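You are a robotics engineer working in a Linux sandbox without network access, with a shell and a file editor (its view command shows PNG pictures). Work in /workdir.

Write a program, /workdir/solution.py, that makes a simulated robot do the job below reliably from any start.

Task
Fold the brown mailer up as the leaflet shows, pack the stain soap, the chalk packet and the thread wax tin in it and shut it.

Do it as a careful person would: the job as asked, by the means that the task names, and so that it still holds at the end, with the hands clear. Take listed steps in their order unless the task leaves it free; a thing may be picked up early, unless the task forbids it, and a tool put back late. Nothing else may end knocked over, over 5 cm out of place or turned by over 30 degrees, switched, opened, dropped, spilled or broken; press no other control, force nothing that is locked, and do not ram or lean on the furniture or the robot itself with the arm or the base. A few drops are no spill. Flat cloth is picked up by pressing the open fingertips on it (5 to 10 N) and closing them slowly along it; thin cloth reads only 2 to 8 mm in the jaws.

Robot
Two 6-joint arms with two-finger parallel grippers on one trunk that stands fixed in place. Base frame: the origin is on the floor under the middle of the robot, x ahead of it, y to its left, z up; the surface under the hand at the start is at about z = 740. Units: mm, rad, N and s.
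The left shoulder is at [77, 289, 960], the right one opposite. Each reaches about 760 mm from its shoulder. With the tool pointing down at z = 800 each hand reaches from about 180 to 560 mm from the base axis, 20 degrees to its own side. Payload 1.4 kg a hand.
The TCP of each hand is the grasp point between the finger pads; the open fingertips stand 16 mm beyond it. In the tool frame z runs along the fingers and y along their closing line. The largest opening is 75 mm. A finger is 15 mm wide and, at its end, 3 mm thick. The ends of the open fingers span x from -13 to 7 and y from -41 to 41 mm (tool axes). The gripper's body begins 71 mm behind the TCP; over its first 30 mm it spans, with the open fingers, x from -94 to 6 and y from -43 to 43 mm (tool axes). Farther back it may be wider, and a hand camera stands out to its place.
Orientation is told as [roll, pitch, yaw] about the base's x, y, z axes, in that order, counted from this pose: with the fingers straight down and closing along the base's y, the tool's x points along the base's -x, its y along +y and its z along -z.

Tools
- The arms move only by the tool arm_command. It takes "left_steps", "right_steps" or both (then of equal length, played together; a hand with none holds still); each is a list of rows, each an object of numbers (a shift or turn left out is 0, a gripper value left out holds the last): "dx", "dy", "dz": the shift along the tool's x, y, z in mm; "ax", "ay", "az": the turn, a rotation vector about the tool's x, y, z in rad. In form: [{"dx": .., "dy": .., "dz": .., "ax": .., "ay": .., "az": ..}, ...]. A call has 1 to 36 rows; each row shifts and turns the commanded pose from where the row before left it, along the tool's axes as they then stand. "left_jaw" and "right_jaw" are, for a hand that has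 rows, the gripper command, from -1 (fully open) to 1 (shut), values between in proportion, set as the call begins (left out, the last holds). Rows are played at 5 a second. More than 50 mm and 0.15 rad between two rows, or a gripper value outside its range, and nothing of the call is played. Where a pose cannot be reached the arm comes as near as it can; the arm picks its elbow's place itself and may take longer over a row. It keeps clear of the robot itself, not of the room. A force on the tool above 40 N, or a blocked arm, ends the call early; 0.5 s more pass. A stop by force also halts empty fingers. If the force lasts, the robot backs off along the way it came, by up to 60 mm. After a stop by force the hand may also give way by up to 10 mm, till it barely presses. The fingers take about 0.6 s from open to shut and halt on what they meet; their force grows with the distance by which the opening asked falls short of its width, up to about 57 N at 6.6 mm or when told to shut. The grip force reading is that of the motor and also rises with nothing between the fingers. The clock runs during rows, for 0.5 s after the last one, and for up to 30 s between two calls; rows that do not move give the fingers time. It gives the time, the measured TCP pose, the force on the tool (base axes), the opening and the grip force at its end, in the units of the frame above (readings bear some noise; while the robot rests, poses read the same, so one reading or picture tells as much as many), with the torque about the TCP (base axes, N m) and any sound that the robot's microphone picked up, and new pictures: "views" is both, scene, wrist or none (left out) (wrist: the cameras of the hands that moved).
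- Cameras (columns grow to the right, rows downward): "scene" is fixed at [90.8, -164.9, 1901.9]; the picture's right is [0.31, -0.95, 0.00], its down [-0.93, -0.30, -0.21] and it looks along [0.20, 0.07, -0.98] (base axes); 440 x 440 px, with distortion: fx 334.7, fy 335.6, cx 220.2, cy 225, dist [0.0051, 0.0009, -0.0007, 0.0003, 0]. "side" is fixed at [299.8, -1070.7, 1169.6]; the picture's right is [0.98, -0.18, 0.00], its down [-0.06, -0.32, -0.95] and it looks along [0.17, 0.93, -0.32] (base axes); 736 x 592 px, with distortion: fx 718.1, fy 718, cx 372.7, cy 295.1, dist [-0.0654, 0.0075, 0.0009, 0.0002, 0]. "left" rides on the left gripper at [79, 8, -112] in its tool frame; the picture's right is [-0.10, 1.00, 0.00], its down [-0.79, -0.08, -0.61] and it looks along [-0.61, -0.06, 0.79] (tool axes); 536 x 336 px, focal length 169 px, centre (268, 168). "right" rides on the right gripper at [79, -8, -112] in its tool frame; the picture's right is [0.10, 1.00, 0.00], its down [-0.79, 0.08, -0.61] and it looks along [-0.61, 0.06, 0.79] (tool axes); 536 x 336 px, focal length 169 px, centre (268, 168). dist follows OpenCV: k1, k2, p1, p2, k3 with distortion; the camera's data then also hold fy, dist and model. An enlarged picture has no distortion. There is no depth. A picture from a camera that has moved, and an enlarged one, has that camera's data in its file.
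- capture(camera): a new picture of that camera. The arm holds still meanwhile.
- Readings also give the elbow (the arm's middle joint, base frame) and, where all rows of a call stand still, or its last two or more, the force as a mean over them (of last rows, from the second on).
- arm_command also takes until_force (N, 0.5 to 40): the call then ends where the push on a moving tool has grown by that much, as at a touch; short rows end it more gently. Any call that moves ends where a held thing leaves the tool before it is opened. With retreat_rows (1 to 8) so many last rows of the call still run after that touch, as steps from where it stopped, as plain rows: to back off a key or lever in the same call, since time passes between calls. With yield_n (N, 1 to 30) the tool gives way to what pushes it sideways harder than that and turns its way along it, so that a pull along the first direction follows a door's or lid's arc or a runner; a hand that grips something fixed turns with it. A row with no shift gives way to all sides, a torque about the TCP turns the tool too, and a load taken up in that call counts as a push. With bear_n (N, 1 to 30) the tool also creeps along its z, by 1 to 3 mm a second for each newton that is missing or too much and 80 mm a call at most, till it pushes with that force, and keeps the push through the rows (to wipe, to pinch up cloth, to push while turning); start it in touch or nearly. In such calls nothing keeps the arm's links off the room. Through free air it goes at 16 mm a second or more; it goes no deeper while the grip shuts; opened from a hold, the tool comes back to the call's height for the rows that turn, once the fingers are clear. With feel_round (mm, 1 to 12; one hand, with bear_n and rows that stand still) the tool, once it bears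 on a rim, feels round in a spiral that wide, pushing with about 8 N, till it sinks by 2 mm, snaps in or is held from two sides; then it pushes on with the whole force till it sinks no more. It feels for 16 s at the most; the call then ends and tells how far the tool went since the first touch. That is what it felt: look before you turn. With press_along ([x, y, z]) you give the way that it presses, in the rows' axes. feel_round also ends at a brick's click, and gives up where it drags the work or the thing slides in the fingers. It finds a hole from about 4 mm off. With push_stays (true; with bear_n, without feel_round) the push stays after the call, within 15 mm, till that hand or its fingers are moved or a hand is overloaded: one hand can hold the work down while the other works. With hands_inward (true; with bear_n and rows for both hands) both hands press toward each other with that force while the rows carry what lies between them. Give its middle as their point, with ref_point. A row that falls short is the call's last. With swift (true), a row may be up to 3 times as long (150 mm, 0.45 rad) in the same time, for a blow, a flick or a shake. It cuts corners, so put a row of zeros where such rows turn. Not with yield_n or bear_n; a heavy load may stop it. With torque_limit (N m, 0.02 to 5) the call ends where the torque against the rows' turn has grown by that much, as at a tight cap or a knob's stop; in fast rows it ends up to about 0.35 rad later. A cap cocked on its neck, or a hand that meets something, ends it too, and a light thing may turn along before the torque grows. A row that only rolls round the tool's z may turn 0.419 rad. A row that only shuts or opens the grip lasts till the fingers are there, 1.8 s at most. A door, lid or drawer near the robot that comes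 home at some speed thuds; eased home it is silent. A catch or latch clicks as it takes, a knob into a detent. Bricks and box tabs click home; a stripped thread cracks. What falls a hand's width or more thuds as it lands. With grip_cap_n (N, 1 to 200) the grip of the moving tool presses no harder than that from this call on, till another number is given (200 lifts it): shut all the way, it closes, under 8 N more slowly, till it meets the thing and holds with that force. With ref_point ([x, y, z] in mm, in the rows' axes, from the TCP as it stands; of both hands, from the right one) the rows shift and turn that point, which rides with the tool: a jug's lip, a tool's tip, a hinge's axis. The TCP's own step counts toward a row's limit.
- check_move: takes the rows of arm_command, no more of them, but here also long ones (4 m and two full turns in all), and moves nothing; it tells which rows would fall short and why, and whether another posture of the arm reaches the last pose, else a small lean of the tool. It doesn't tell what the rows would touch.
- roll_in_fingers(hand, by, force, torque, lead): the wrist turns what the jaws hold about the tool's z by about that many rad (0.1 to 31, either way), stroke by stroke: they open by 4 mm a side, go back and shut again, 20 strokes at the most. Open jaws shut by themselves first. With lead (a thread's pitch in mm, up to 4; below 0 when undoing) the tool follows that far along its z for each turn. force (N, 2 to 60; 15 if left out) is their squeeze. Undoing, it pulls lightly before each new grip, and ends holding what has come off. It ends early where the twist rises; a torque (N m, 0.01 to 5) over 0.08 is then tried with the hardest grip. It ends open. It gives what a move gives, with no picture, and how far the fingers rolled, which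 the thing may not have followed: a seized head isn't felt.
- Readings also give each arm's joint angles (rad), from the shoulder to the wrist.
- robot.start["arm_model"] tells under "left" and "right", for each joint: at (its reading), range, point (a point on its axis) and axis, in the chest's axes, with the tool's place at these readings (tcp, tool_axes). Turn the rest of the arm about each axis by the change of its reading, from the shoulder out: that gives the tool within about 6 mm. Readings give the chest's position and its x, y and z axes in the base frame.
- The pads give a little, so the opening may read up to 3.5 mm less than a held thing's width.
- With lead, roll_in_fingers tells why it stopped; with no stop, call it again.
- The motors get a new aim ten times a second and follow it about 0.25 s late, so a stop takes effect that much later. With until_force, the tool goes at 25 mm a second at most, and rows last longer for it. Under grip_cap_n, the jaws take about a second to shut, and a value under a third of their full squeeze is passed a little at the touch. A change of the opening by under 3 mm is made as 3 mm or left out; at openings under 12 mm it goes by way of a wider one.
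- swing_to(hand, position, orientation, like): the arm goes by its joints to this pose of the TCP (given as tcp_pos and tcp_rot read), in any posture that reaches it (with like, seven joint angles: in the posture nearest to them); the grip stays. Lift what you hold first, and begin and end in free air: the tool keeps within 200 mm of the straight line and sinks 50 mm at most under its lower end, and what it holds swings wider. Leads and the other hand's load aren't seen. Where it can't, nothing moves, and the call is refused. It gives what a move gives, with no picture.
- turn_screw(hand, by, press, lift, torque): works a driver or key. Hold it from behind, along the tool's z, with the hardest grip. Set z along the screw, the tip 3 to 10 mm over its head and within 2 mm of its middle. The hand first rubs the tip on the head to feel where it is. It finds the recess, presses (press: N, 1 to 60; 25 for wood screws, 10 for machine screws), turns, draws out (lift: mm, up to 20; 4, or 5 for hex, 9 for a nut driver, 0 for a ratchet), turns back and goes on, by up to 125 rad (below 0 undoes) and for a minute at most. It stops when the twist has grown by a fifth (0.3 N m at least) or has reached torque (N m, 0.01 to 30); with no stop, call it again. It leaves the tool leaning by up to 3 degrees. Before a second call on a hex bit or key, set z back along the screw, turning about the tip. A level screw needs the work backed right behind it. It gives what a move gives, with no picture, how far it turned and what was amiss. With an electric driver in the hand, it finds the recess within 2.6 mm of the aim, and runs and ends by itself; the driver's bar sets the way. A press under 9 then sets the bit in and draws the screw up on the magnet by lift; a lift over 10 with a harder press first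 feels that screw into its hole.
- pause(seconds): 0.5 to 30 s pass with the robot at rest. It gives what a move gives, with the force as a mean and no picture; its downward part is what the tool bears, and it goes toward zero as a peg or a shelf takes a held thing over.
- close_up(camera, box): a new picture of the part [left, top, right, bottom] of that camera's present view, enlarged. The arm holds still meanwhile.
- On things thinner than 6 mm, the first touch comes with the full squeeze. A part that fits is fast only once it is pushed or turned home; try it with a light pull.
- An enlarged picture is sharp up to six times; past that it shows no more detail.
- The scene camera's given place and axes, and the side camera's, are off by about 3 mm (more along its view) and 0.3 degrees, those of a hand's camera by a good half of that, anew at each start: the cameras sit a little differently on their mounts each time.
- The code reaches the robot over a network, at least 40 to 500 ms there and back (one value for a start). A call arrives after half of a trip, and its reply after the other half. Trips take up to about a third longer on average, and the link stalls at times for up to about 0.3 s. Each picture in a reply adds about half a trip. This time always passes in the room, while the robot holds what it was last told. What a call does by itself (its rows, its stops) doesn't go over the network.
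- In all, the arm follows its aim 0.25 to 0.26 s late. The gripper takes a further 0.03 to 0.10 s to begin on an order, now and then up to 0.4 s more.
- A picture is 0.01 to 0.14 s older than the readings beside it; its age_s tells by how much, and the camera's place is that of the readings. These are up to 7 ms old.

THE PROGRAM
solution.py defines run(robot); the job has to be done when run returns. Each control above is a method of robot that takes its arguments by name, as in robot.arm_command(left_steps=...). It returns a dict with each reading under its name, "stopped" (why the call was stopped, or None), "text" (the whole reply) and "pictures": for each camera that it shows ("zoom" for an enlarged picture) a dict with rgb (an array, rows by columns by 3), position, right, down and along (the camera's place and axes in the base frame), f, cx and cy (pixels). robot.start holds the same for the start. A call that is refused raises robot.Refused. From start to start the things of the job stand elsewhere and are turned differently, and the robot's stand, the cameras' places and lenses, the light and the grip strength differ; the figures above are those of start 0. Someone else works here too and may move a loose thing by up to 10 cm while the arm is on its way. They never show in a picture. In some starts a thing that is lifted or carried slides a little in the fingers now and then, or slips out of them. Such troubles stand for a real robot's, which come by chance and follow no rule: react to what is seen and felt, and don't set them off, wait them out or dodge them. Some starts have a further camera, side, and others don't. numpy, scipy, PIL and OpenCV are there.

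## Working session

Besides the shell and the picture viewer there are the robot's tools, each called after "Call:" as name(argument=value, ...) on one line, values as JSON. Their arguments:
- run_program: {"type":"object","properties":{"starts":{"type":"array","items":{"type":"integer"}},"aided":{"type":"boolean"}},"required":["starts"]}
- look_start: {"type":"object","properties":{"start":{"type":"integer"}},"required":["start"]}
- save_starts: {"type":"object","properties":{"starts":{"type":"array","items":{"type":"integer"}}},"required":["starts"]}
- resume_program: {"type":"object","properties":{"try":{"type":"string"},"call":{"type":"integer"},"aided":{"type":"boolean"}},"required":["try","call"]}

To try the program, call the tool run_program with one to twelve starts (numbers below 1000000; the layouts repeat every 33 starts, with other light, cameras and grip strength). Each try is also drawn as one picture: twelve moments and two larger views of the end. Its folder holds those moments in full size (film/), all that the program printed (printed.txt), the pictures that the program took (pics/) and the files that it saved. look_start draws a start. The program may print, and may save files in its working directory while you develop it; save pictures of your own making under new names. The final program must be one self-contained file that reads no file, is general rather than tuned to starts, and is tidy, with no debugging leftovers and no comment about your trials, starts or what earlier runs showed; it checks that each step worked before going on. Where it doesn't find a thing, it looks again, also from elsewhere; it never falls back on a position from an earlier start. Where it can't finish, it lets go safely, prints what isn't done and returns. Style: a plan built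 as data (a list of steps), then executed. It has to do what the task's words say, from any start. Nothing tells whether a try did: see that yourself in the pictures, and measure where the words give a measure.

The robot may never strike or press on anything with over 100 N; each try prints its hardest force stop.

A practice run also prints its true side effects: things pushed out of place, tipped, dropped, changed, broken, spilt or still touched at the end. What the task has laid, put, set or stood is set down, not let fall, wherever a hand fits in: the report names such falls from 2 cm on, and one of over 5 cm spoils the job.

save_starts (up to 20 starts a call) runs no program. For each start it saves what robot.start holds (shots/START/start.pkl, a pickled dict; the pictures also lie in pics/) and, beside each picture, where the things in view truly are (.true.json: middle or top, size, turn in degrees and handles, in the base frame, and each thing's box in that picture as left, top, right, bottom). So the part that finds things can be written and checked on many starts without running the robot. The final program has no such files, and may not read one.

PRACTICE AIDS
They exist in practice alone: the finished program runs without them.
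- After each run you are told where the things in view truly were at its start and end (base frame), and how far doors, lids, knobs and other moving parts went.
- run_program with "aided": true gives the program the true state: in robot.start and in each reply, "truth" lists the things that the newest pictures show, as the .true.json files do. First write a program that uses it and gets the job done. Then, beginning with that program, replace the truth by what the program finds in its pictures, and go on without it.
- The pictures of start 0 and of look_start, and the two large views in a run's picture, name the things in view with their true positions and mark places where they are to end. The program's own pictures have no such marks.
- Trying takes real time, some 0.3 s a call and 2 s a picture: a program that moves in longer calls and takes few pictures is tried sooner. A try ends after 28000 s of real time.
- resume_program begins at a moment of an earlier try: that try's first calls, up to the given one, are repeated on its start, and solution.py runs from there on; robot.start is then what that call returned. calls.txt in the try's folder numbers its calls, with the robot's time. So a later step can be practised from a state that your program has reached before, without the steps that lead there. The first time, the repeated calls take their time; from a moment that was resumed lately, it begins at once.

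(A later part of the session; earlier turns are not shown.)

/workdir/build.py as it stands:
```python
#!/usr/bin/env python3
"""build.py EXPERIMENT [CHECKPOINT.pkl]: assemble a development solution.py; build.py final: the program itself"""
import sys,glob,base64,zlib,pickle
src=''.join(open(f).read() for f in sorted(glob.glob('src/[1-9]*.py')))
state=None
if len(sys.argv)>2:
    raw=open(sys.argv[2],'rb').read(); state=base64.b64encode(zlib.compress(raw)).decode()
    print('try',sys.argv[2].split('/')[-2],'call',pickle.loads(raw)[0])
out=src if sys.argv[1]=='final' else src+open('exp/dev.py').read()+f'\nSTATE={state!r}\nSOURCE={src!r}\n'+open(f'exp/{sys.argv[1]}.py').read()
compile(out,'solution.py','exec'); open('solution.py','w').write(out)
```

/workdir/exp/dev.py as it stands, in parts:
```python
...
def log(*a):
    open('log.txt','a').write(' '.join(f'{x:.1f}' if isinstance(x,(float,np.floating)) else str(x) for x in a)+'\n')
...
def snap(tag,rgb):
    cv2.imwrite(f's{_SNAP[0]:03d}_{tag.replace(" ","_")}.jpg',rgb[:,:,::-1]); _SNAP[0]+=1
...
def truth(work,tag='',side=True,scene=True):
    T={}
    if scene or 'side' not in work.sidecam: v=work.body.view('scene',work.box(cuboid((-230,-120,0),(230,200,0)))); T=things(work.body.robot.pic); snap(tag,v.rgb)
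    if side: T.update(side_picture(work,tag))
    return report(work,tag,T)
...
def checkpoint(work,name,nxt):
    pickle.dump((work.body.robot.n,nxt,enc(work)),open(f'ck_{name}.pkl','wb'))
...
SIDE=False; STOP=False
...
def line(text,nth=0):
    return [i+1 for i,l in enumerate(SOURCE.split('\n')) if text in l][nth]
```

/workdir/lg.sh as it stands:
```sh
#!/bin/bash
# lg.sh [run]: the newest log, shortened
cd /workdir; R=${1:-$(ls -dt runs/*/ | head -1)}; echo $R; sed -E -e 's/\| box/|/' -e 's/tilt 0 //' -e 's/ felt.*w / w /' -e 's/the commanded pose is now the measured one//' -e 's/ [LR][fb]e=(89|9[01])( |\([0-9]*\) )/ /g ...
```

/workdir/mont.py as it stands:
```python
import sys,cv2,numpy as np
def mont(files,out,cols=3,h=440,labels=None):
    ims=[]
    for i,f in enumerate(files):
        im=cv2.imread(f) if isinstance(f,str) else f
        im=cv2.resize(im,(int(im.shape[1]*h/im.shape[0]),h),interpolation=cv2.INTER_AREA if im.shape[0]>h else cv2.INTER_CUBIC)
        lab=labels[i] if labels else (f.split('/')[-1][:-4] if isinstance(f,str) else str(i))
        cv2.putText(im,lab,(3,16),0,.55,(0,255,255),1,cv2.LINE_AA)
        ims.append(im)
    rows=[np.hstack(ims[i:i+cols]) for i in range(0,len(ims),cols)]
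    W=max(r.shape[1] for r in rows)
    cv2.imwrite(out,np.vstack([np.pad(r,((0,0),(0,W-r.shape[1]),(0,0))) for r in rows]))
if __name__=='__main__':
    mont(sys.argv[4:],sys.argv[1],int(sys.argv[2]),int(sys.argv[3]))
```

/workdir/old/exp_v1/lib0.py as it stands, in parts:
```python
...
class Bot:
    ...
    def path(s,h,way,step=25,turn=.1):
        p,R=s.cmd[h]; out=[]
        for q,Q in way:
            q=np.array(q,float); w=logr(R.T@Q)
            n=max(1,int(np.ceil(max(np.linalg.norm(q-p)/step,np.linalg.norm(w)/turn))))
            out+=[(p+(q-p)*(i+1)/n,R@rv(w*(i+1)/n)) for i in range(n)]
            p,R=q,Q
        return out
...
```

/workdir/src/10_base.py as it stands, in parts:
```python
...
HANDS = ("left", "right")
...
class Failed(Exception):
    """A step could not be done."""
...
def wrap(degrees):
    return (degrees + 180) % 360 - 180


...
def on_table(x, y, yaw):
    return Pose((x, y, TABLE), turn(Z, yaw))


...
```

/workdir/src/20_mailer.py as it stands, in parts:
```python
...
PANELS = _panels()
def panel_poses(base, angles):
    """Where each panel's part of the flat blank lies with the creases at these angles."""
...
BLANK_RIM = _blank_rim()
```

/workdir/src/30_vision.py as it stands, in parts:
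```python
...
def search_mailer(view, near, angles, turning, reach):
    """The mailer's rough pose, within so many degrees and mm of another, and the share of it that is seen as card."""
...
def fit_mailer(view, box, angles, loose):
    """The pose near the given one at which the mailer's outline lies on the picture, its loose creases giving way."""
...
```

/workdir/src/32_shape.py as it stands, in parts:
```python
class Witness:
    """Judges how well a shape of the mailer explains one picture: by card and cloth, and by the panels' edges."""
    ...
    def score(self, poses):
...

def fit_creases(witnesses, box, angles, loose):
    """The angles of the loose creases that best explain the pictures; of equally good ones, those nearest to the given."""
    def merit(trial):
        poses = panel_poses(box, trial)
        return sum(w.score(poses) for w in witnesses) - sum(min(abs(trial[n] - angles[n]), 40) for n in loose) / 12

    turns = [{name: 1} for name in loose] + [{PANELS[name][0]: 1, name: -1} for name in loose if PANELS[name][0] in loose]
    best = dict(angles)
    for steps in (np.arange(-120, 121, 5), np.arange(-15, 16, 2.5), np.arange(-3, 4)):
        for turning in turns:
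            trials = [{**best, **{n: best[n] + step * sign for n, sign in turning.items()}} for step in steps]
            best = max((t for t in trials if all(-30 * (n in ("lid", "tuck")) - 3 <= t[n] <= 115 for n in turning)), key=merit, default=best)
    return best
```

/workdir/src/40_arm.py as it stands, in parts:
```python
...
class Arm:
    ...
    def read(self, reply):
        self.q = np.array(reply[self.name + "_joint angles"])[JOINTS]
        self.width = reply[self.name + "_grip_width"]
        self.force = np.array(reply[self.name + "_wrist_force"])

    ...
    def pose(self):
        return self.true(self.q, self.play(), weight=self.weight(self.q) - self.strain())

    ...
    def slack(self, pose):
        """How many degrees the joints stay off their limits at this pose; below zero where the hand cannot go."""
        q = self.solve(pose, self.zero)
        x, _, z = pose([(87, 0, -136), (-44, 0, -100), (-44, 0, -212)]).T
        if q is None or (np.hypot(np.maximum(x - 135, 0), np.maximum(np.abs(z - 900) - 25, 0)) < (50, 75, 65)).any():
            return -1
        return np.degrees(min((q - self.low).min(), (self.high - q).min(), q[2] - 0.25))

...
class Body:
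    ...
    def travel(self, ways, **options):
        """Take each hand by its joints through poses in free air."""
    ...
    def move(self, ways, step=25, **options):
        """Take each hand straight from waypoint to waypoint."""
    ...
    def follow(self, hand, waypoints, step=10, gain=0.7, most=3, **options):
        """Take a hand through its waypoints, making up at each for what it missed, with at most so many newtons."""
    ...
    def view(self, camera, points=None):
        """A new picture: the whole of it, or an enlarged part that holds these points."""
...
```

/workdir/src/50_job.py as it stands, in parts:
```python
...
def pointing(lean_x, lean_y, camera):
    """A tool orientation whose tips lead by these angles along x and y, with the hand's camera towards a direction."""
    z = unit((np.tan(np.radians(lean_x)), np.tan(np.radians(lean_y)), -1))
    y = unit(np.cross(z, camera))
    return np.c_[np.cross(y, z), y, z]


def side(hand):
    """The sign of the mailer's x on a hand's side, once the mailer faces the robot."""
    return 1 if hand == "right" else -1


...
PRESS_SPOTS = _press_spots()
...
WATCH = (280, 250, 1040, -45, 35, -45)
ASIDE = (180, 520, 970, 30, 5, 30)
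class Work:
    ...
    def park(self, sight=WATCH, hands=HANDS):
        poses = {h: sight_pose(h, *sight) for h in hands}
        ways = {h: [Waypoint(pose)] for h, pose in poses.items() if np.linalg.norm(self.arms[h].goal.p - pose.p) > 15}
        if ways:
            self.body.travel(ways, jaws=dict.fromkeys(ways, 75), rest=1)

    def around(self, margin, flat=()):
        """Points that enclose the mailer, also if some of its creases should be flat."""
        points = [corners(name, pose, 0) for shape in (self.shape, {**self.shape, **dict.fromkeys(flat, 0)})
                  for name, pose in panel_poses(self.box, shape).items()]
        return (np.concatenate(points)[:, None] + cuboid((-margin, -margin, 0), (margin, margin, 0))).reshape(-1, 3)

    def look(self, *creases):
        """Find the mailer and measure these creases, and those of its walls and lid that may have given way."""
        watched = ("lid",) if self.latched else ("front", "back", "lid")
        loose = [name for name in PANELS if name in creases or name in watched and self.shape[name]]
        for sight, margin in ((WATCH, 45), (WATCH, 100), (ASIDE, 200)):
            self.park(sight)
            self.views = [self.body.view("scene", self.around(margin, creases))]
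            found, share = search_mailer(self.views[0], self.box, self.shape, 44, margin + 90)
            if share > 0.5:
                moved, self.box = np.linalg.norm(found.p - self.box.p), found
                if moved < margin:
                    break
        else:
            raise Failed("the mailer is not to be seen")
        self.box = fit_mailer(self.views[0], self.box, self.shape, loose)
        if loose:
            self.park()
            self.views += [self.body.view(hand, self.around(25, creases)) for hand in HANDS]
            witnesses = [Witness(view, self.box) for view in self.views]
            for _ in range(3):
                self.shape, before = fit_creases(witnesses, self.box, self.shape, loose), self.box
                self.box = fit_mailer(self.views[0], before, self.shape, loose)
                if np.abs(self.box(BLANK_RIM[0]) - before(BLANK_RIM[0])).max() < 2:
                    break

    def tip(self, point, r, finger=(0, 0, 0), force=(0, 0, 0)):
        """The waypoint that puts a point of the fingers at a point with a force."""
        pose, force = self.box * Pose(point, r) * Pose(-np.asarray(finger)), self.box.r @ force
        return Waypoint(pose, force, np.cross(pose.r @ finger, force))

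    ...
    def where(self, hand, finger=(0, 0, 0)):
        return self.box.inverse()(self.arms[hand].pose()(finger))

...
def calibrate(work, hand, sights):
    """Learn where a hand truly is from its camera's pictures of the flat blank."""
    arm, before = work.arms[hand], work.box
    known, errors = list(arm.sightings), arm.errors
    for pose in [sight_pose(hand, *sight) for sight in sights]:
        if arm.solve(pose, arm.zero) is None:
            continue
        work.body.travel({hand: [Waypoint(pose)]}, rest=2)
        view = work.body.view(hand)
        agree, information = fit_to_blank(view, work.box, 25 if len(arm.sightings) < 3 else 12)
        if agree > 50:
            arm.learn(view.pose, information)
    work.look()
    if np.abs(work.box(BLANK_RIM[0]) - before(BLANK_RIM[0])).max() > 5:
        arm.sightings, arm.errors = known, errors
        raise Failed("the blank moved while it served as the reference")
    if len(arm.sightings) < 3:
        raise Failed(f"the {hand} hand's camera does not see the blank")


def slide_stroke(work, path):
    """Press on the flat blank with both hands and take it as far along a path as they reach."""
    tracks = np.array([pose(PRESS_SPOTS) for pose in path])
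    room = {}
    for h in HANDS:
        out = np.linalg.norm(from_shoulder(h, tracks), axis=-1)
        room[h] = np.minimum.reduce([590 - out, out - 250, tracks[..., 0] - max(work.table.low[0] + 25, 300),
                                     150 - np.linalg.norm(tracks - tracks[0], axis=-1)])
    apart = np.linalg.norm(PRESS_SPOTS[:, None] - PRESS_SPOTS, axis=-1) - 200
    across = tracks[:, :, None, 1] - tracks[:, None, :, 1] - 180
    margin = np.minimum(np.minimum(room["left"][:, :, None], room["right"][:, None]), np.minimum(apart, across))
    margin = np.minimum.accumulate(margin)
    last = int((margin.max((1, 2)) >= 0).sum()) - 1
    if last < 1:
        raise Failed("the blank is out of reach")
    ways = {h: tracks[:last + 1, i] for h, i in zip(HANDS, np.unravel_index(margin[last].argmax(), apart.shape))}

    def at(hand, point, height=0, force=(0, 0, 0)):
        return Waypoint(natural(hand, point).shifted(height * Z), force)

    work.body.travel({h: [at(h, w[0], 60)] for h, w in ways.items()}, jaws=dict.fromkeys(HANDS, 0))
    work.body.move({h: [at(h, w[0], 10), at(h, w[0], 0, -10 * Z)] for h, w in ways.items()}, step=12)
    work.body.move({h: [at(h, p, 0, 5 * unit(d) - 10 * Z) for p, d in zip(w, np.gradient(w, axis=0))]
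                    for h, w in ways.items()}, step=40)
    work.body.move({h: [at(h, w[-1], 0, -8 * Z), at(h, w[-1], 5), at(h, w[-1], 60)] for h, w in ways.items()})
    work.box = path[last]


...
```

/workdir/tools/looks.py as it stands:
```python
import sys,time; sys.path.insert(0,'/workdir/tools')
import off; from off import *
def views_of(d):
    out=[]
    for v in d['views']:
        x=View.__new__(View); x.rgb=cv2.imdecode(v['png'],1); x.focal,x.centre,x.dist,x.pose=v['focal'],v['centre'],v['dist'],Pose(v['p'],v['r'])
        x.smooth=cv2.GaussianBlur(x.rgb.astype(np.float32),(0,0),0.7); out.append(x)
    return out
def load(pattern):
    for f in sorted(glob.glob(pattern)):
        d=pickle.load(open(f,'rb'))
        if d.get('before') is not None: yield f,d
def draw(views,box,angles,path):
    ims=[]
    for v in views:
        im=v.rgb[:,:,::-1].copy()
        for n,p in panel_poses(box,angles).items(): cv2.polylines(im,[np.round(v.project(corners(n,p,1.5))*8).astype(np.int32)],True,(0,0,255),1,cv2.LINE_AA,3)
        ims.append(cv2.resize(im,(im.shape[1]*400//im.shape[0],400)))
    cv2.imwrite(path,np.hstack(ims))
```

View /workdir/v/c.png

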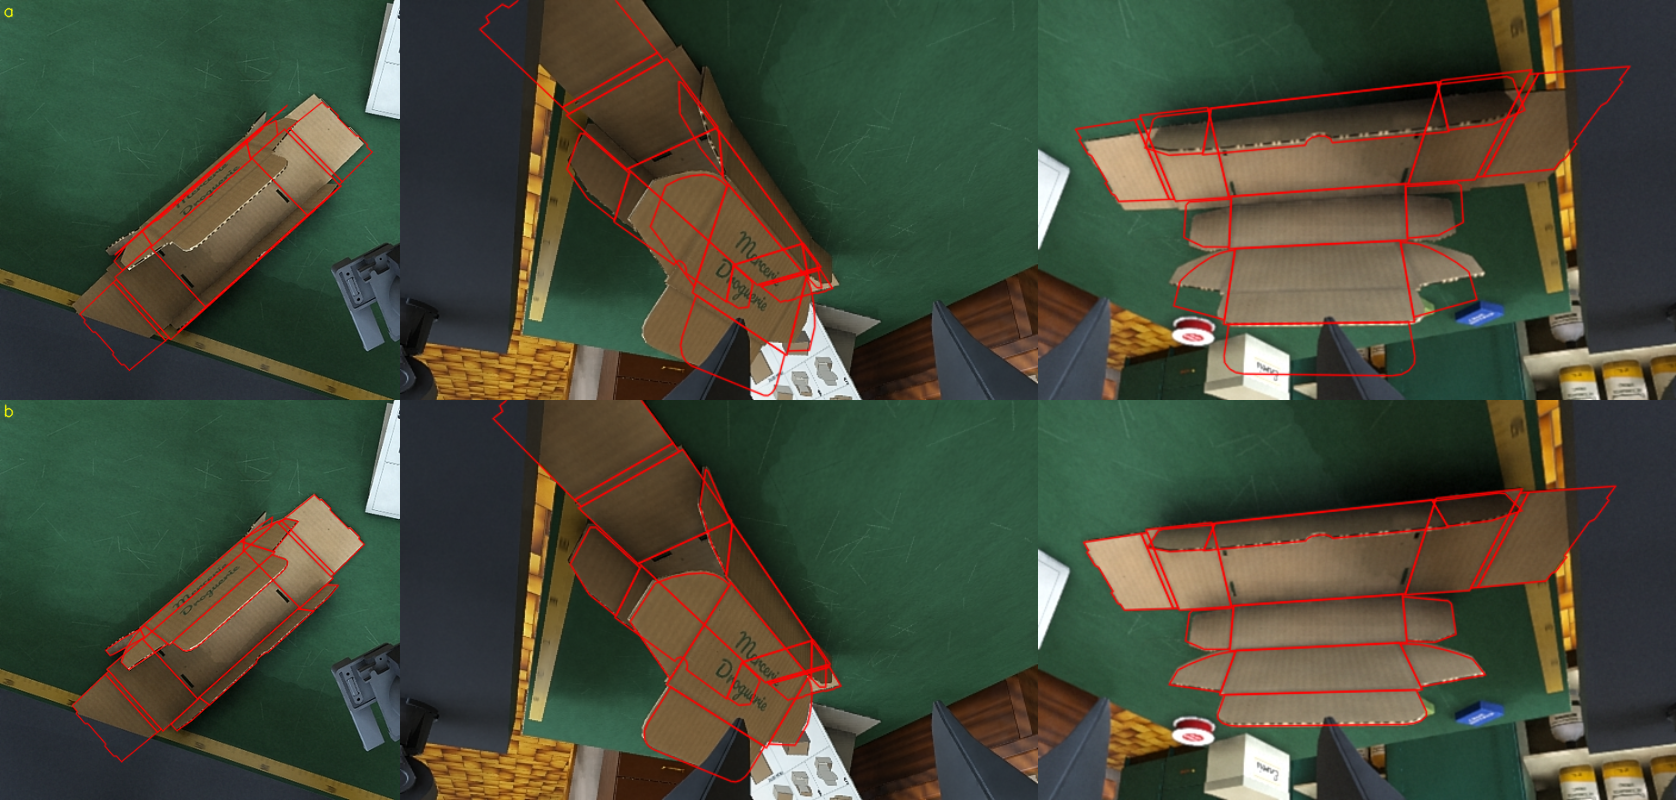

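```bash
cd /workdir; python3 - <<'E'
p='src/32_shape.py'; s=open(p).read()
i=s.index('def fit_creases')
s=s[:i]+'''def merit(witnesses, box, angles, expected):
    """How well a pose and a shape explain the pictures; of equally good shapes, the one nearest to the expected wins."""
    poses = panel_poses(box, angles)
    return sum(w.score(poses) for w in witnesses) - sum(min(abs(angles[n] - expected[n]), 40) for n in PANELS) / 12


def possible(angles, name):
    """Whether a crease can stand at its angle: only what is lifted off the table can bend backwards."""
    parent = PANELS[name][0]
    lifted = name in ("lid", "tuck") or "ear" in name and angles[parent] > 45
    return (-36 if lifted else -3) <= angles[name] <= 120


def fit_creases(witnesses, box, angles, expected, loose):
    """The angles of the loose creases that best explain the pictures."""
    turns = [{name: 1} for name in loose] + [{PANELS[name][0]: 1, name: -1} for name in loose if PANELS[name][0] in loose]
    for steps in (np.arange(-120, 121, 5), np.arange(-15, 16, 2.5), np.arange(-3, 4)):
        for turning in turns:
            trials = [{**angles, **{n: angles[n] + step * sign for n, sign in turning.items()}} for step in steps]
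            angles = max((t for t in trials if all(possible(t, n) for n in turning)),
                         key=lambda t: merit(witnesses, box, t, expected), default=angles)
    return angles


def fit_shape(views, boxes, expected, loose):
    """The mailer's pose and shape, from the best of several first guesses at its pose. The overhead view comes first."""
    witnesses, fits = [Witness(view, boxes[0]) for view in views], []
    for box in boxes:
        angles = expected
        for _ in range(3):
            angles, before = fit_creases(witnesses, box, angles, expected, loose), box
            box = fit_mailer(views[0], before, angles, loose)
            if apart(box, before) < 2:
                break
        fits.append((box, angles))
    return max(fits, key=lambda fit: merit(witnesses, *fit, expected))
'''
open(p,'w').write(s)
p='src/20_mailer.py'; s=open(p).read()
s+='''

def apart(a, b):
    """How far the blank's rim shifts at most between two poses."""
    return np.abs(a(BLANK_RIM[0]) - b(BLANK_RIM[0])).max()
'''
open(p,'w').write(s)
p='src/50_job.py'; s=open(p).read()
a=s.index('        for sight, margin in ((WATCH, 45)'); b=s.index('    def tip(')
s=s[:a]+'''        expected = self.box
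        for sight, margin in ((WATCH, 45), (WATCH, 100), (ASIDE, 200)):
            self.park(sight)
            self.views = [self.body.view("scene", self.around(margin, creases))]
            found, share = search_mailer(self.views[0], self.box, self.shape, 44, margin + 90)
            if share > 0.5:
                moved, self.box = np.linalg.norm(found.p - self.box.p), found
                if moved < margin:
                    break
        else:
            raise Failed("the mailer is not to be seen")
        self.box = fit_mailer(self.views[0], self.box, self.shape, loose)
        if loose:
            self.park()
            self.views += [self.body.view(hand, self.around(25, creases)) for hand in HANDS]
            guesses = [self.box, expected] if 3 < apart(self.box, expected) < 40 else [self.box]
            self.box, self.shape = fit_shape(self.views, guesses, self.shape, loose)

'''+s[b:]
s=s.replace("np.abs(work.box(BLANK_RIM[0]) - before(BLANK_RIM[0])).max() > 5","apart(work.box, before) > 5")
s=s.replace("apart = np.linalg.norm(PRESS_SPOTS[:, None] - PRESS_SPOTS, axis=-1) - 200","spans = np.linalg.norm(PRESS_SPOTS[:, None] - PRESS_SPOTS, axis=-1) - 200").replace("np.minimum(apart, across)","np.minimum(spans, across)").replace("apart.shape","spans.shape")
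open(p,'w').write(s)
E
cat > tools/o7.py <<'E'
import sys; sys.path.insert(0,'/workdir/tools')
from looks import *
for f,d in load(sys.argv[1]):
    views=views_of(d); p,yaw,shape,creases=d['before']
    if len(views)<3: continue
    latched=shape['right outer']>80 and shape['front']==89
    watched=("lid",) if latched else ("front","back","lid")
    if len(sys.argv)>2 and shape['back']>45 and not latched: watched+=tuple(n for n in PANELS if 'ear' in n)
    loose=[n for n in PANELS if n in creases or n in watched and (shape[n] or 'ear' in n)]
    m=d['truth'].get('brown mailer'); t=time.time()
    box=on_table(*p[:2],yaw)
    found,share=search_mailer(views[0],box,shape,44,135)
    b=fit_mailer(views[0],found,shape,loose)
    b,A=fit_shape(views,[b,box] if 3<apart(b,box)<40 else [b],shape,loose)
    print(f[-24:-4],d['tag'],'%.0fs'%(time.time()-t),m and np.r_[b.p[:2]-m['centre'][:2],wrap(b.yaw-m['yaw'])],' '.join(f"{n}={d['angles'][n]:.0f}({A[n]:.0f})" for n in loose if n in d['angles'] and abs(A[n]-d['angles'][n])>3.5),flush=True)
E
(python3 tools/o7.py 'runs/077_start0/look_*.pkl' ears > /tmp/a0.txt &  python3 tools/o7.py 'runs/077_start7/look_*.pkl' ears >/tmp/a7.txt; wait); cat /tmp/a0.txt /tmp/a7.txt
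```

```text
077_start0/look_0163 fold_front 1s [-0.9  4.  -0.7] 
077_start0/look_0168 fold_front 1s [-0.9  4.  -0.7] 
077_start0/look_0187 fold_front 1s [-1.6  4.5 -0.4] 
077_start0/look_0210 raise_back 4s [-0.9  3.5 -0.2] lid=32(28)
077_start0/look_0223 fold_back 7s [-1.3  4.4 -0.2] 
077_start0/look_0237 place_mailer 11s [-1.2  4.6 -0.1] 
077_start0/look_0287 fold_ears_r 4s [-0.5  3.8 -0.2] 
077_start0/look_0292 fold_ears_r 4s [-0.6  3.8 -0.2] 
077_start0/look_0334 fold_ears_r 4s [-0.4  4.5 -0.3] 
077_start0/look_0339 fold_ears_r 4s [-0.5  4.5 -0.3] 
077_start0/look_0381 fold_ears_r 4s [-0.7  5.2 -0.4] 
077_start0/look_0431 fold_ears_l 12s [-0.2  3.8  0.3] 
077_start0/look_0436 fold_ears_l 4s [-0.3  3.3  0.3] 
077_start0/look_0484 fold_ears_l 4s [-0.3  4.2 -0.7] front=76(72)
077_start0/look_0504 open_lid 11s [-1.   3.6 -0.5] 
077_start0/look_0560 roll_side_r 2s [-1.2  3.9 -0.1] 
077_start0/look_0610 roll_side_l 2s [-1.6  3.8  0. ] 
077_start0/look_0636 pack_soap 1s [-1.6  3.3  0.1] 
077_start0/look_0662 pack_packet 1s [-1.6  3.3  0.1] 
077_start0/look_0688 pack_tin 1s [-0.9  3.9  0.1] 
077_start0/look_0724 fold_wing_r 3s [-1.1  3.5 -0.3] right wing=89(93)
077_start0/look_0755 fold_wing_l 3s [-0.6  3.9 -0.5] 
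077_start0/look_0784 fold_wing_l 1s [-1.2  4.1 -0.6] 
077_start0/look_0812 fold_wing_l 1s [-0.9  4.2 -0.4] 
077_start7/look_0157 fold_front 1s [-0.9 -8.5 -0.4] 
077_start7/look_0180 raise_back 4s [-1.  -9.  -0.4] 
077_start7/look_0193 fold_back 4s [-0.7 -8.8 -0.4] 
077_start7/look_0207 place_mailer 10s [-0.8 -9.  -0. ] 
077_start7/look_0257 fold_ears_r 4s [-0.6 -8.4 -0.1] front=76(72)
077_start7/look_0307 fold_ears_l 4s [-1.3 -8.9 -0. ] 
077_start7/look_0327 open_lid 11s [-0.9 -8.6  0.3] 
077_start7/look_0395 roll_side_r 4s [-1.1 -7.9 -0.3] front=86(73) left front ear=79(-4) right front ear=82(6) right back ear=80(22)
077_start7/look_0437 roll_side_r 12s [-2.  -8.4 -0.3] front=84(78) left front ear=79(-2) right front ear=80(-0) right back ear=78(12)
077_start7/look_0463 roll_side_r 4s [-3.1 -7.9 -0.2] right front ear=80(-16) right back ear=77(17)
```

```bash
cd /workdir; python3 - <<'E'
p='src/50_job.py'; s=open(p).read()
s=s.replace('''        watched = ("lid",) if self.latched else ("front", "back", "lid")
        loose = [name for name in PANELS if name in creases or name in watched and self.shape[name]]
''','''        watched = [name for name in (("lid",) if self.latched else ("front", "back", "lid")) if self.shape[name]]
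        watched += [name for name in PANELS if "ear" in name and PANELS[name][0] in watched]
        loose = [name for name in PANELS if name in creases or name in watched]
''')
open(p,'w').write(s)
E
N=999 ./lg.sh runs/077_start7 | grep -A14 "^\[327"; cat > exp/t1.py <<'E'
FEED=False; STOP=True; SIDE=False
L=line('body.clicks = 0')
def TRACE(f,l,n): return 4 if f=='roll_side' and l>=L-2 else (1 if f in('roll_side','pinch_front') else 0)
def experiment(work,nxt):
    steps(work,nxt,'roll_side_r')
E
python3 build.py t1 runs/077_start7/ck_roll_side_r.pkl
```

```text
[327] open_lid: front=76 back=82 Lfe=79 Rfe=78 Lbe=78 Rbe=76 | 392 9 -91 err -0.9 -8.5 0.3
[384] TROUBLE in roll_side_r : <run_path>.Failed: the right side wall's tabs have not clicked home @ ['roll_side:1548']
     l tip [-187.4  -18.4  130.6] miss [2.6 1.6 0.6] read [-0.4 -3.7  0.3] w 0.0
     r tip [104.7 -44.2  68.9] miss [  4.7  -6.4 -15.1] read [ 1.3 -3.1  1.9] w 44.4
[386] trouble: front=85 back=83 Rbe=89(78) Rtop=44(0) Rinner=98(0) | 334 -16 -94 tilt 9 err 57.1 16.5 3.3
[395] roll_side_r: front=86 back=82 Lfe=79 Rfe=82 Rbe=80 Router=51 Rtop=33(0) Rinner=72(0) lid=-7 tuck=-1 | 336 -7 -93 err -1.2 -7.8 -0.3
   note 425 ["right hand out of reach, approached as far as the arm can: row 1 (row 1: the arm would meet the robot's body; short by 23.0 mm and 0.087 rad)"]
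[425] TROUBLE in roll_side_r : <run_path>.Failed: an arm was stopped: ['right hand out of reach, approached as far as the arm can'] @ ['roll_side:1530', 'follow:789', 'move:783', 'drive:750'
     l tip [-58.7 -62.7  41.1] miss [-0.7  1.1 -2.9] read [ -0.1   0.3 -20.6] w 2.3
     r tip [58.4 41.3 86.1] miss [0. 0. 0.] read [-2.  -2.5 -7.6] w 55.4
[427] trouble: front=86 back=82 Lfe=79 Rfe=86(81) Rbe=111(78) Router=63(52) Rtop=42(0) Rinner=73(0) lid=-7 | 344 -3 -89 err -9.2 -11.8 -4.3
   note 430 ["right hand out of reach, approached as far as the arm can: row 3 (row 3: the arm would meet the robot's body; short by 20.0 mm and 0.017 rad)"]
[437] roll_side_r: front=84(78) back=82 Lfe=79 Rfe=80 Rbe=78 Router=44 Rtop=33(0) Rinner=72(0) tuck=-1 | 342 -2 -90 err -2.2 -8.0 -0.5
   note 453 ['stopped in row 3 (right hand): the force on the tool passed its limit at 40 N (the readings are from after the stop); ']
[453] TROUBLE in roll_side_r : <run_path>.Failed: an arm was stopped: stopped in row 3 (right hand): the force on the tool passed its limit at 40 N (the readings are from after the stop);  @
try 077_start7 call 327
```

Call:
resume_program(try="077_start7", call=327, aided=true)

```text
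start 7: the program ran to its end; ended at 756 s after 83 calls; force stops 0; side effects: order box right side is still touched; order box right inner is still touched; picture: runs/080_start7/film.png
truly, at the start (base frame, mm): brown mailer middle [486.0, 77.0, 741.0], turned -136.0 degrees; stain soap middle [474.0, 332.0, 749.0], turned 1.0 degrees; brown mailer inside top [489.0, 74.0, 743.0], turned -136.0 degrees; chalk packet middle [742.0, 310.0, 748.0], turned 130.0 degrees; thread wax tin middle [441.0, -304.0, 748.0], turned -101.0 degrees; brown mailer right inner wall middle [332.0, -71.0, 741.0], turned to 0.0 degrees (shut 90.0, open 0.0); brown mailer right wall top middle [359.0, -45.0, 741.0], turned to 0.0 degrees (shut 90.0, open 0.0); brown mailer right front ear middle [329.0, 57.0, 741.0], turned to -0.0 degrees (shut 90.0, open 0.0); brown mailer right outer wall middle [387.0, -19.0, 741.0], turned to 0.0 degrees (shut 90.0, open 0.0); brown mailer front wall middle [420.0, 146.0, 741.0], turned to 0.0 degrees (shut 90.0, open 0.0); brown mailer right back ear middle [460.0, -80.0, 741.0], turned to 0.0 degrees (shut 90.0, open 0.0); brown mailer left front ear middle [513.0, 233.0, 741.0], turned to -0.0 degrees (shut 90.0, open 0.0); brown mailer right lid wing middle [533.0, -143.0, 741.0], turned to 0.0 degrees (shut 90.0, open 0.0); brown mailer back wall middle [553.0, 7.0, 741.0], turned to -0.0 degrees (shut 90.0, open 0.0); brown mailer left outer wall middle [586.0, 172.0, 741.0], turned to 0.0 degrees (shut 90.0, open 0.0); brown mailer left wall top middle [614.0, 198.0, 741.0], turned to 0.0 degrees (shut 90.0, open 0.0)
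truly, at the end (base frame, mm): brown mailer middle [335.0, -17.0, 765.0], turned -93.0 degrees; stain soap middle [404.0, 407.0, 749.0], turned 18.0 degrees; brown mailer inside top [340.0, -17.0, 767.0], turned -93.0 degrees; chalk packet middle [526.0, 399.0, 748.0], turned -169.0 degrees; thread wax tin middle [411.0, -388.0, 748.0], turned -114.0 degrees; brown mailer right inner wall middle [334.0, -90.0, 824.0], turned to 97.3 degrees (shut 90.0, open 0.0); brown mailer right outer wall middle [332.0, -117.0, 813.0], turned to 87.2 degrees (shut 90.0, open 0.0); brown mailer right wall top middle [334.0, -111.0, 850.0], turned to 43.2 degrees (shut 90.0, open 0.0); brown mailer right back ear middle [370.0, -115.0, 812.0], turned to 89.0 degrees (shut 90.0, open 0.0); brown mailer right front ear middle [295.0, -110.0, 816.0], turned to 89.2 degrees (shut 90.0, open 0.0); brown mailer back wall middle [404.0, -17.0, 795.0], turned to 82.7 degrees (shut 90.0, open 0.0); brown mailer front wall middle [274.0, -9.0, 803.0], turned to 85.1 degrees (shut 90.0, open 0.0); brown mailer left lid wing middle [436.0, 109.0, 871.0], turned to -1.2 degrees (shut 90.0, open 0.0); brown mailer right lid wing middle [422.0, -124.0, 901.0], turned to 0.0 degrees (shut 90.0, open 0.0); brown mailer left inner wall middle [349.0, 194.0, 746.0], turned to 1.2 degrees (shut 90.0, open 0.0); brown mailer lid middle [429.0, -7.0, 886.0], turned to -6.7 degrees (shut 90.0, open 0.0)
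truly, parts that move: brown mailer right inner wall turns from 90 (shut) to 0 (open) degrees: 0 at the start, -0.3 to 124.3 on the way, 97.3 at the end; brown mailer right wall top turns from 90 (shut) to 0 (open) degrees: 0 at the start, -0.6 to 61.2 on the way, 43.2 at the end; brown mailer right front ear turns from 90 (shut) to 0 (open) degrees: -0 at the start, -11 to 152.3 on the way, 89.2 at the end; brown mailer right outer wall turns from 90 (shut) to 0 (open) degrees: 0 at the start, -1.1 to 90.5 on the way, 87.2 at the end; brown mailer front wall turns from 90 (shut) to 0 (open) degrees: 0 at the start, 0 to 140.3 on the way, 85.1 at the end; brown mailer right back ear turns from 90 (shut) to 0 (open) degrees: 0 at the start, -14 to 144.5 on the way, 89 at the end; brown mailer left front ear turns from 90 (shut) to 0 (open) degrees: -0 at the start, -11 to 154.5 on the way, 79.2 at the end; brown mailer right lid wing turns from 90 (shut) to 0 (open) degrees: 0 at the start, 0 to 0.4 on the way, 0 at the end
Trouble at 'roll the right side wall in': the right side wall's tabs have not clicked home.
```

```bash
cd /workdir; N=70 W=170 ./lg.sh | cut -c1-170; ls runs/080_start7/*.jpg | tr '\n' ' '
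```

```text
runs/080_start7/
    328 pinch_front:1035 l tip [-89.3 -71.1 106.9] miss [-2.8 -4.  -0.9] read [1.5 2.6 0.9] w 44.1
    329 pinch_front:1036 l tip [-75.4 -64.7  82.8] miss [-1.2  0.9  2.4] read [ 0.8 -0.5 -2.2] w 44.1
    330 pinch_front:1036 l tip [-65.4 -64.9  57.3] miss [-1.3 -0.4 -0.4] read [ 1.5 -0.9 -2.3] w 44.1
    331 pinch_front:1036 l tip [-59.2 -64.1  43.8] miss [-1.2 -0.4 -0.2] read [ 1.2 -0.3 -2.5] w 44.1
    332 pinch_front:1037 l tip [-57.3 -61.8  44.3] miss [0.7 1.9 0.3] read [ 2.4 -0.4 -2.3] w 2.3
    333 pinch_front:1040 l tip [-57.4 -63.4  43.5] miss [ 0.6  0.3 -0.5] read [  1.5  -0.8 -22.4] w 2.3
    334 roll_side:1549 r tip [253.7 -10.7  75.1] miss [ 3.3 -2.7  1.6] read [-0.4  3.4  0.8] w 40.3
    338 roll_side:1551 r tip [226.4  -9.1   4. ] miss [ 0.1 -1.1  0.5] read [-8.7 -1.7 -2.9] w 40.9
    339 roll_side:1552 r tip [185.7  -8.3  77.4] miss [-3.6 -0.3 -4.3] read [-3.   0.4  2.3] w 40.6
    340 roll_side:1554 r tip [247.2  -6.7  31.6] miss [-1.3  1.3  3.4] read [-0.2  0.4 -2.6] w 40.3
    341 roll_side:1556 r tip [279.9  -7.2  14.5] miss [ 4.9  2.8 -0.5] read [ 1.5  3.6 -2. ] w 0.0
    342 roll_side:1557 r tip [258.3  -9.6   7.9] miss [3.3 0.4 2.9] read [-0.4 -1.  -1.8] w 0.0
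    343 roll_side:1557 r tip [238.6  -8.3   6.2] miss [0.6 1.7 1.2] read [-4.4 -2.9  1.4] w 0.0
    344 roll_side:1558 r tip [230.6  -8.2  30.7] miss [-1.4  1.8  1.1] read [-3.5 -3.5  2.4] w 0.0
    345 roll_side:1558 r tip [219.3  -8.1  59.2] miss [-2.1  1.9  1.6] read [-2.5 -4.5  2.3] w 0.0
    346 roll_side:1558 r tip [202.   -8.9  84.5] miss [-0.5  0.3 -0.3] read [-2.2 -4.3  1. ] w 0.0
    347 roll_side:1558 r tip [172.4  -8.7 108. ] miss [ 0.9 -5.  -1.6] read [-1.8 -3.7  1.3] w 0.0
    348 roll_side:1558 r tip [135.2  -0.7 123. ] miss [-0.6 -2.3 -0.4] read [-1.7 -4.8 -0.4] w 0.0
    349 roll_side:1558 r tip [ 99.    3.7 126.4] miss [ 0.8 -3.1  0.7] read [-0.3 -3.  -0.9] w 0.0
    350 roll_side:1558 r tip [ 64.1   9.2 120.3] miss [-0.8 -2.8  3.6] read [-0.3 -0.7 -3.9] w 0.0
    351 roll_side:1560 r tip [ 73.6  18.5 115.5] miss [-1.   3.5  4.1] read [-0.4  0.3 -3.8] w 24.1
    352 roll_side:1560 r tip [ 83.5  19.4 110. ] miss [-1.7  4.4  4.2] read [ 0.4  0.  -3.1] w 48.1
    353 roll_side:1560 r tip [ 92.8  20.9 106.3] miss [-1.3  5.9  5.3] read [ 0.7  0.4 -3.4] w 68.1
    354 roll_side:1562 r tip [87.6 20.4 92.9] miss [2.8 5.4 3.3] read [-2.8  3.7 -3.1] w 68.1
[356] roll_side1562: front=86 back=75(80) Lfe=79 Lbe=78 Rbe=94(78) Rtop=45(0) Rinner=13(0) | 395 9 -90 err -3.9 -8.5 -0.7
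    357 roll_side:1562 r tip [80.4 20.6 79. ] miss [2.1 5.6 1.9] read [-3.7  1.9 -3.7] w 65.0
[359] roll_side1562: front=86 back=76(80) Lfe=79 Lbe=78 Rbe=98(78) Rtop=60(0) Rinner=15(0) | 395 9 -90 err -3.9 -8.5 -0.7
    360 roll_side:1562 r tip [77.4 15.6 63.1] miss [0.3 0.6 0.1] read [-2.   1.4 -3.4] w 65.2
[362] roll_side1562: front=86 back=76(80) Lfe=79 Lbe=78 Rbe=98(78) Rtop=61(0) Rinner=34(0) | 395 9 -90 err -3.9 -8.5 -0.7
    363 roll_side:1562 r tip [80.1 14.5 51.3] miss [ 0.2 -0.5  0. ] read [-2.4  1.9 -4.3] w 56.3
[365] roll_side1562: front=86 back=76(80) Lfe=79 Lbe=78 Rbe=95(78) Rtop=51(0) Rinner=65(0) | 395 9 -90 err -3.9 -8.5 -0.7
    366 roll_side:1565 r tip [83.9 13.8 42.6] miss [-0.7 -1.2  0.6] read [-2.4  1.6 -3.3] w 45.5
[368] roll_side1565: front=86 back=76(80) Lfe=79 Lbe=78 Rtop=43(0) | 395 9 -90 err -3.9 -8.5 -0.7
    369 roll_side:1565 r tip [82.5 15.5 38.6] miss [-3.5  0.5  6.1] read [-3.9  5.5 -6.6] w 44.1
[371] roll_side1565: front=86 back=76(80) Lfe=79 Lbe=78 Rtop=41(0) Rinner=97(0) | 395 9 -90 err -3.9 -8.5 -0.7
    372 roll_side:1565 r tip [83.7 17.6 35.8] miss [-2.8  2.6  9.5] read [ -4.6   7.  -11.7] w 40.6
[374] roll_side1565: front=86 back=77(80) Lfe=79 Lbe=78 Rtop=39(0) Rinner=104(0) | 395 9 -90 err -3.9 -8.5 -0.7
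    375 roll_side:1566 r tip [88.5 17.9 34.4] miss [-3.5  2.9  9.4] read [ -5.9   8.8 -11.8] w 31.0
[377] roll_side1566: front=86 back=78 Lfe=79 Lbe=78 Rtop=40(0) Rinner=112(0) | 395 9 -90 err -3.9 -8.5 -0.7
    378 roll_side:1567 r tip [98.3 18.7 31.8] miss [-0.2  3.7  8.8] read [-1.4  4.  -9.1] w 8.7
[380] roll_side1567: front=86 back=79 Lfe=79 Lbe=78 Rtop=54(0) Rinner=124(0) | 395 9 -90 err -3.9 -8.5 -0.7
    381 roll_side:1570 r tip [97.7 18.4 31.1] miss [-0.8  3.4  8.1] read [-2.3  3.8 -8.7] w 11.0
[383] roll_side1570: front=86 back=81 Lfe=79 Lbe=78 Rtop=53(0) Rinner=123(0) | 396 9 -90 err -4.9 -8.5 -0.7
    384 roll_side:1571 r tip [101.4  20.   19.9] miss [1.4 3.2 6.4] read [  0.8   5.5 -31. ] w 9.6
[386] roll_side1571: front=86 back=82 Lfe=79 Lbe=78 Rtop=58(0) Rinner=121(0) | 396 9 -90 err -4.9 -8.5 -0.7
    403 roll_side:1574 l tip [-187.5  -10.2  134.9] miss [2.5 9.8 4.9] read [-1.2 -4.3 -0.6] w 0.0
[405] roll_side1574: front=86 back=83 Lfe=79 Rbe=90(78) Rtop=60(0) Rinner=119(0) | 397 9 -90 err -5.9 -8.5 -0.7
[408] TROUBLE in roll_side_r : <run_path>.Failed: the right side wall's tabs have not clicked home @ ['roll_side:1580']
     l tip [-186.6  -18.4  130.9] miss [3.4 1.6 0.9] read [-0.9 -4.9  1. ] w 0.0
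     r tip [105.4 -44.3  68.7] miss [  5.4  -6.5 -15.2] read [ 1.9 -4.3  2.6] w 44.4
[410] trouble: front=85 back=83 Rbe=89(78) Rtop=43(0) Rinner=97(0) lid=-7 | 335 -17 -93 tilt 8 err 56.1 17.5 2.3
runs/080_start7/s000_roll_side1562.jpg runs/080_start7/s001_roll_side1562.jpg runs/080_start7/s002_roll_side1562.jpg runs/080_start7/s003_roll_side1562.jpg runs/080_start7/s004_roll_side1562.jpg runs/080_start7/s005_roll_side1562.jpg runs/080_start7/s006_roll_side1562.jpg runs/080_start7/s007_roll_side1562.jpg runs/080_start7/s008_roll_side1565.jpg runs/080_start7/s009_roll_side1565.jpg runs/080_start7/s010_roll_side1565.jpg runs/080_start7/s011_roll_side1565.jpg runs/080_start7/s012_roll_side1565.jpg runs/080_start7/s013_roll_side1565.jpg runs/080_start7/s014_roll_side1566.jpg runs/080_start7/s015_roll_side1566.jpg runs/080_start7/s016_roll_side1567.jpg runs/080_start7/s017_roll_side1567.jpg runs/080_start7/s018_roll_side1570.jpg runs/080_start7/s019_roll_side1570.jpg runs/080_start7/s020_roll_side1571.jpg runs/080_start7/s021_roll_side1571.jpg runs/080_start7/s022_roll_side1574.jpg runs/080_start7/s023_roll_side1574.jpg runs/080_start7/s024_trouble.jpg runs/080_start7/s025_trouble.jpg 
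```

```bash
cd /workdir; R=runs/080_start7; python3 mont.py v/a.png 3 420 $R/s012* $R/s013* $R/s016* $R/s017* $R/s022* $R/s023*
```

```text
(no output)
```

View /workdir/v/a.png

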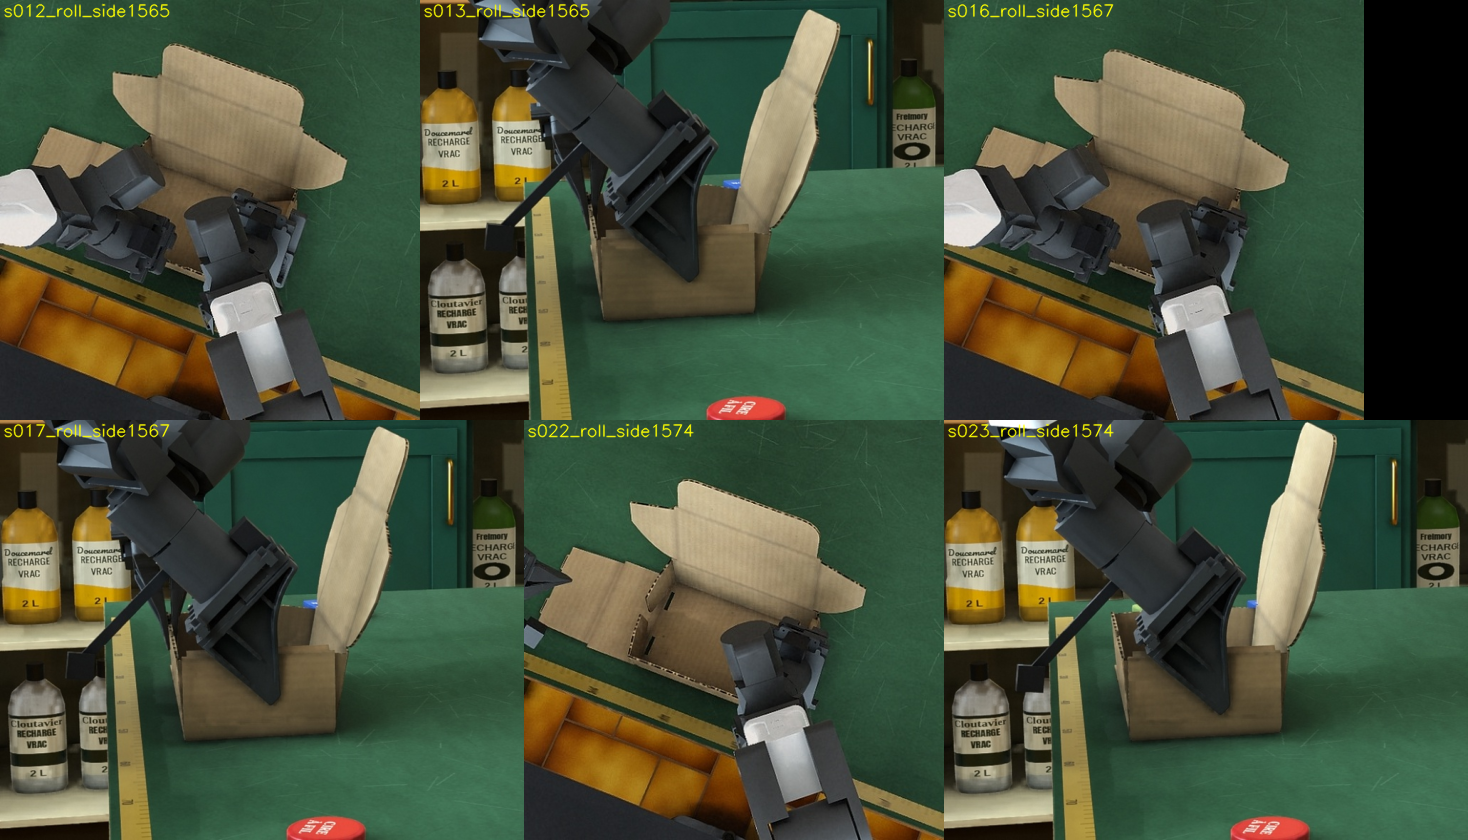

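```bash
cd /workdir; cat > exp/t1.py <<'E'
FEED=False; STOP=True; SIDE=False
def experiment(work,nxt):
    body=work.body; hand='left'; s=side(hand); r=pointing(-42*s,0,Z); finger=(-24,0,-14)
    def at(z,force=0,x=104): return work.tip((x*s,0,z),r,finger,-force*Z)
    def show(t):
        where(work,hand,tag=t); log(work.where(hand,finger)); truth(work,t,side=True)
    log(work.arms[hand].slack(at(68).pose))
    body.travel({hand:[at(150,x=190),at(105)]},jaws={hand:75})
    body.follow(hand,[at(90),at(80)]); show('above')
    body.move({hand:[at(72),at(68,5)]},4,rest=1); show('touch')
    for op in (62,50):
        body.move({hand:[at(67,7)]},jaws={hand:op},rest=2); show('close%d'%op)
    body.move({hand:[at(66,18)]},rest=2); show('press')
    snap('wrist',body.view(hand).rgb)
    checkpoint(work,'held',None)
E
python3 build.py t1 runs/077_start7/ck_roll_side_r.pkl
```

```text
try 077_start7 call 327
```

Call:
resume_program(try="077_start7", call=327, aided=true)

```text
start 7: the program ran to its end; ended at 671 s after 18 calls; force stops 0; side effects: order box left front ear is still touched; order box left back ear is still touched; picture: runs/081_start7/film.png
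truly, at the start (base frame, mm): brown mailer middle [486.0, 77.0, 741.0], turned -136.0 degrees; stain soap middle [474.0, 332.0, 749.0], turned 1.0 degrees; brown mailer inside top [489.0, 74.0, 743.0], turned -136.0 degrees; chalk packet middle [742.0, 310.0, 748.0], turned 130.0 degrees; thread wax tin middle [441.0, -304.0, 748.0], turned -101.0 degrees; brown mailer right inner wall middle [332.0, -71.0, 741.0], turned to 0.0 degrees (shut 90.0, open 0.0); brown mailer right wall top middle [359.0, -45.0, 741.0], turned to 0.0 degrees (shut 90.0, open 0.0); brown mailer right front ear middle [329.0, 57.0, 741.0], turned to -0.0 degrees (shut 90.0, open 0.0); brown mailer right outer wall middle [387.0, -19.0, 741.0], turned to 0.0 degrees (shut 90.0, open 0.0); brown mailer front wall middle [420.0, 146.0, 741.0], turned to 0.0 degrees (shut 90.0, open 0.0); brown mailer right back ear middle [460.0, -80.0, 741.0], turned to 0.0 degrees (shut 90.0, open 0.0); brown mailer left front ear middle [513.0, 233.0, 741.0], turned to -0.0 degrees (shut 90.0, open 0.0); brown mailer right lid wing middle [533.0, -143.0, 741.0], turned to 0.0 degrees (shut 90.0, open 0.0); brown mailer back wall middle [553.0, 7.0, 741.0], turned to -0.0 degrees (shut 90.0, open 0.0); brown mailer left outer wall middle [586.0, 172.0, 741.0], turned to 0.0 degrees (shut 90.0, open 0.0); brown mailer left wall top middle [614.0, 198.0, 741.0], turned to 0.0 degrees (shut 90.0, open 0.0)
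truly, at the end (base frame, mm): brown mailer middle [392.0, 9.0, 741.0], turned -91.0 degrees; stain soap middle [404.0, 407.0, 749.0], turned 18.0 degrees; brown mailer inside top [396.0, 9.0, 743.0], turned -91.0 degrees; chalk packet middle [526.0, 399.0, 748.0], turned -169.0 degrees; thread wax tin middle [411.0, -388.0, 748.0], turned -114.0 degrees; brown mailer left back ear middle [428.0, 115.0, 774.0], turned to 76.0 degrees (shut 90.0, open 0.0); brown mailer left front ear middle [359.0, 115.0, 775.0], turned to 78.0 degrees (shut 90.0, open 0.0); brown mailer left lid wing middle [460.0, 126.0, 871.0], turned to -1.4 degrees (shut 90.0, open 0.0); brown mailer left outer wall middle [394.0, 147.0, 741.0], turned to 0.0 degrees (shut 90.0, open 0.0); brown mailer left wall top middle [394.0, 185.0, 742.0], turned to 1.0 degrees (shut 90.0, open 0.0); brown mailer back wall middle [453.0, 8.0, 776.0], turned to 90.6 degrees (shut 90.0, open 0.0); brown mailer front wall middle [330.0, 10.0, 776.0], turned to 89.3 degrees (shut 90.0, open 0.0); brown mailer lid middle [458.0, 8.0, 870.0], turned to -5.7 degrees (shut 90.0, open 0.0); brown mailer left inner wall middle [395.0, 222.0, 742.0], turned to -0.0 degrees (shut 90.0, open 0.0); brown mailer tuck flap middle [467.0, 8.0, 961.0], turned to -1.1 degrees (shut 90.0, open 0.0); brown mailer right front ear middle [356.0, -96.0, 775.0], turned to 77.9 degrees (shut 90.0, open 0.0)
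truly, parts that move: brown mailer right inner wall turns from 90 (shut) to 0 (open) degrees: 0 at the start, 0 to 0.4 on the way, 0.4 at the end; brown mailer right wall top turns from 90 (shut) to 0 (open) degrees: 0 at the start, 0 to 1.2 on the way, 1.2 at the end; brown mailer right front ear turns from 90 (shut) to 0 (open) degrees: -0 at the start, -0 to 77.9 on the way, 77.9 at the end; brown mailer right outer wall turns from 90 (shut) to 0 (open) degrees: 0 at the start, 0 to 0 on the way, 0 at the end; brown mailer front wall turns from 90 (shut) to 0 (open) degrees: 0 at the start, 0 to 89.3 on the way, 89.3 at the end; brown mailer right back ear turns from 90 (shut) to 0 (open) degrees: 0 at the start, 0 to 75.8 on the way, 75.8 at the end; brown mailer left front ear turns from 90 (shut) to 0 (open) degrees: -0 at the start, -0 to 80.2 on the way, 78 at the end; brown mailer right lid wing turns from 90 (shut) to 0 (open) degrees: 0 at the start, 0 to 0 on the way, 0 at the end
```

```bash
cd /workdir; N=70 W=170 ./lg.sh | cut -c1-170; R=$(ls -dt runs/*/ | head -1); python3 mont.py v/a.png 3 400 $R/s001* $R/s003* $R/s009* $R/s002* $R/s008* $R/s010*
```

```text
runs/081_start7/
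19.8
    above l tip [-75.9  -1.   85.3] miss [ 0.9 -1.  -0.4] read [ 1.6 -0.5 -2. ] w 75.1
[-103.1   -1.2   79.6]
[332] above: front=76 back=82 Lfe=79 Rfe=78 Lbe=78 lid=-7 tuck=-1 | 392 9 -91 err -0.9 -8.5 0.3
    touch l tip [-75.5  -0.2  73.1] miss [ 1.3 -0.2 -0.5] read [ 0.7  0.  -7.2] w 74.8
[-102.8   -0.4   67.6]
[335] touch: front=80 back=82 Lfe=80 Rfe=78 Lbe=78 lid=-7 tuck=-1 | 392 9 -91 err -0.9 -8.5 0.3
    close62 l tip [-75.9  -0.1  71. ] miss [ 0.9 -0.1 -1.7] read [  1.5   1.  -10. ] w 61.5
[-103.1   -0.3   65.5]
[338] close62: front=85(77) back=86(80) Lfe=79 Rfe=78 Lbe=77 lid=-6 tuck=-1 | 392 9 -91 err -0.9 -8.5 0.3
    close50 l tip [-76.9  -0.2  67.8] miss [-0.1 -0.2 -4.9] read [ 1.3  0.1 -8.8] w 49.3
[-104.2   -0.3   62.6]
[341] close50: front=89(77) back=90(80) Lfe=78 Rfe=78 Lbe=76 lid=-6 tuck=-1 | 392 9 -91 err -0.9 -8.5 0.3
    press l tip [-76.   -0.7  69. ] miss [ 0.8 -0.7 -2.6] read [  1.1   2.9 -14.9] w 49.0
[-103.2   -0.9   63.5]
[344] press: front=89(77) back=91(80) Lfe=78 Rfe=78 Lbe=76 lid=-6 tuck=-1 | 392 9 -91 err -0.9 -8.5 0.3
```

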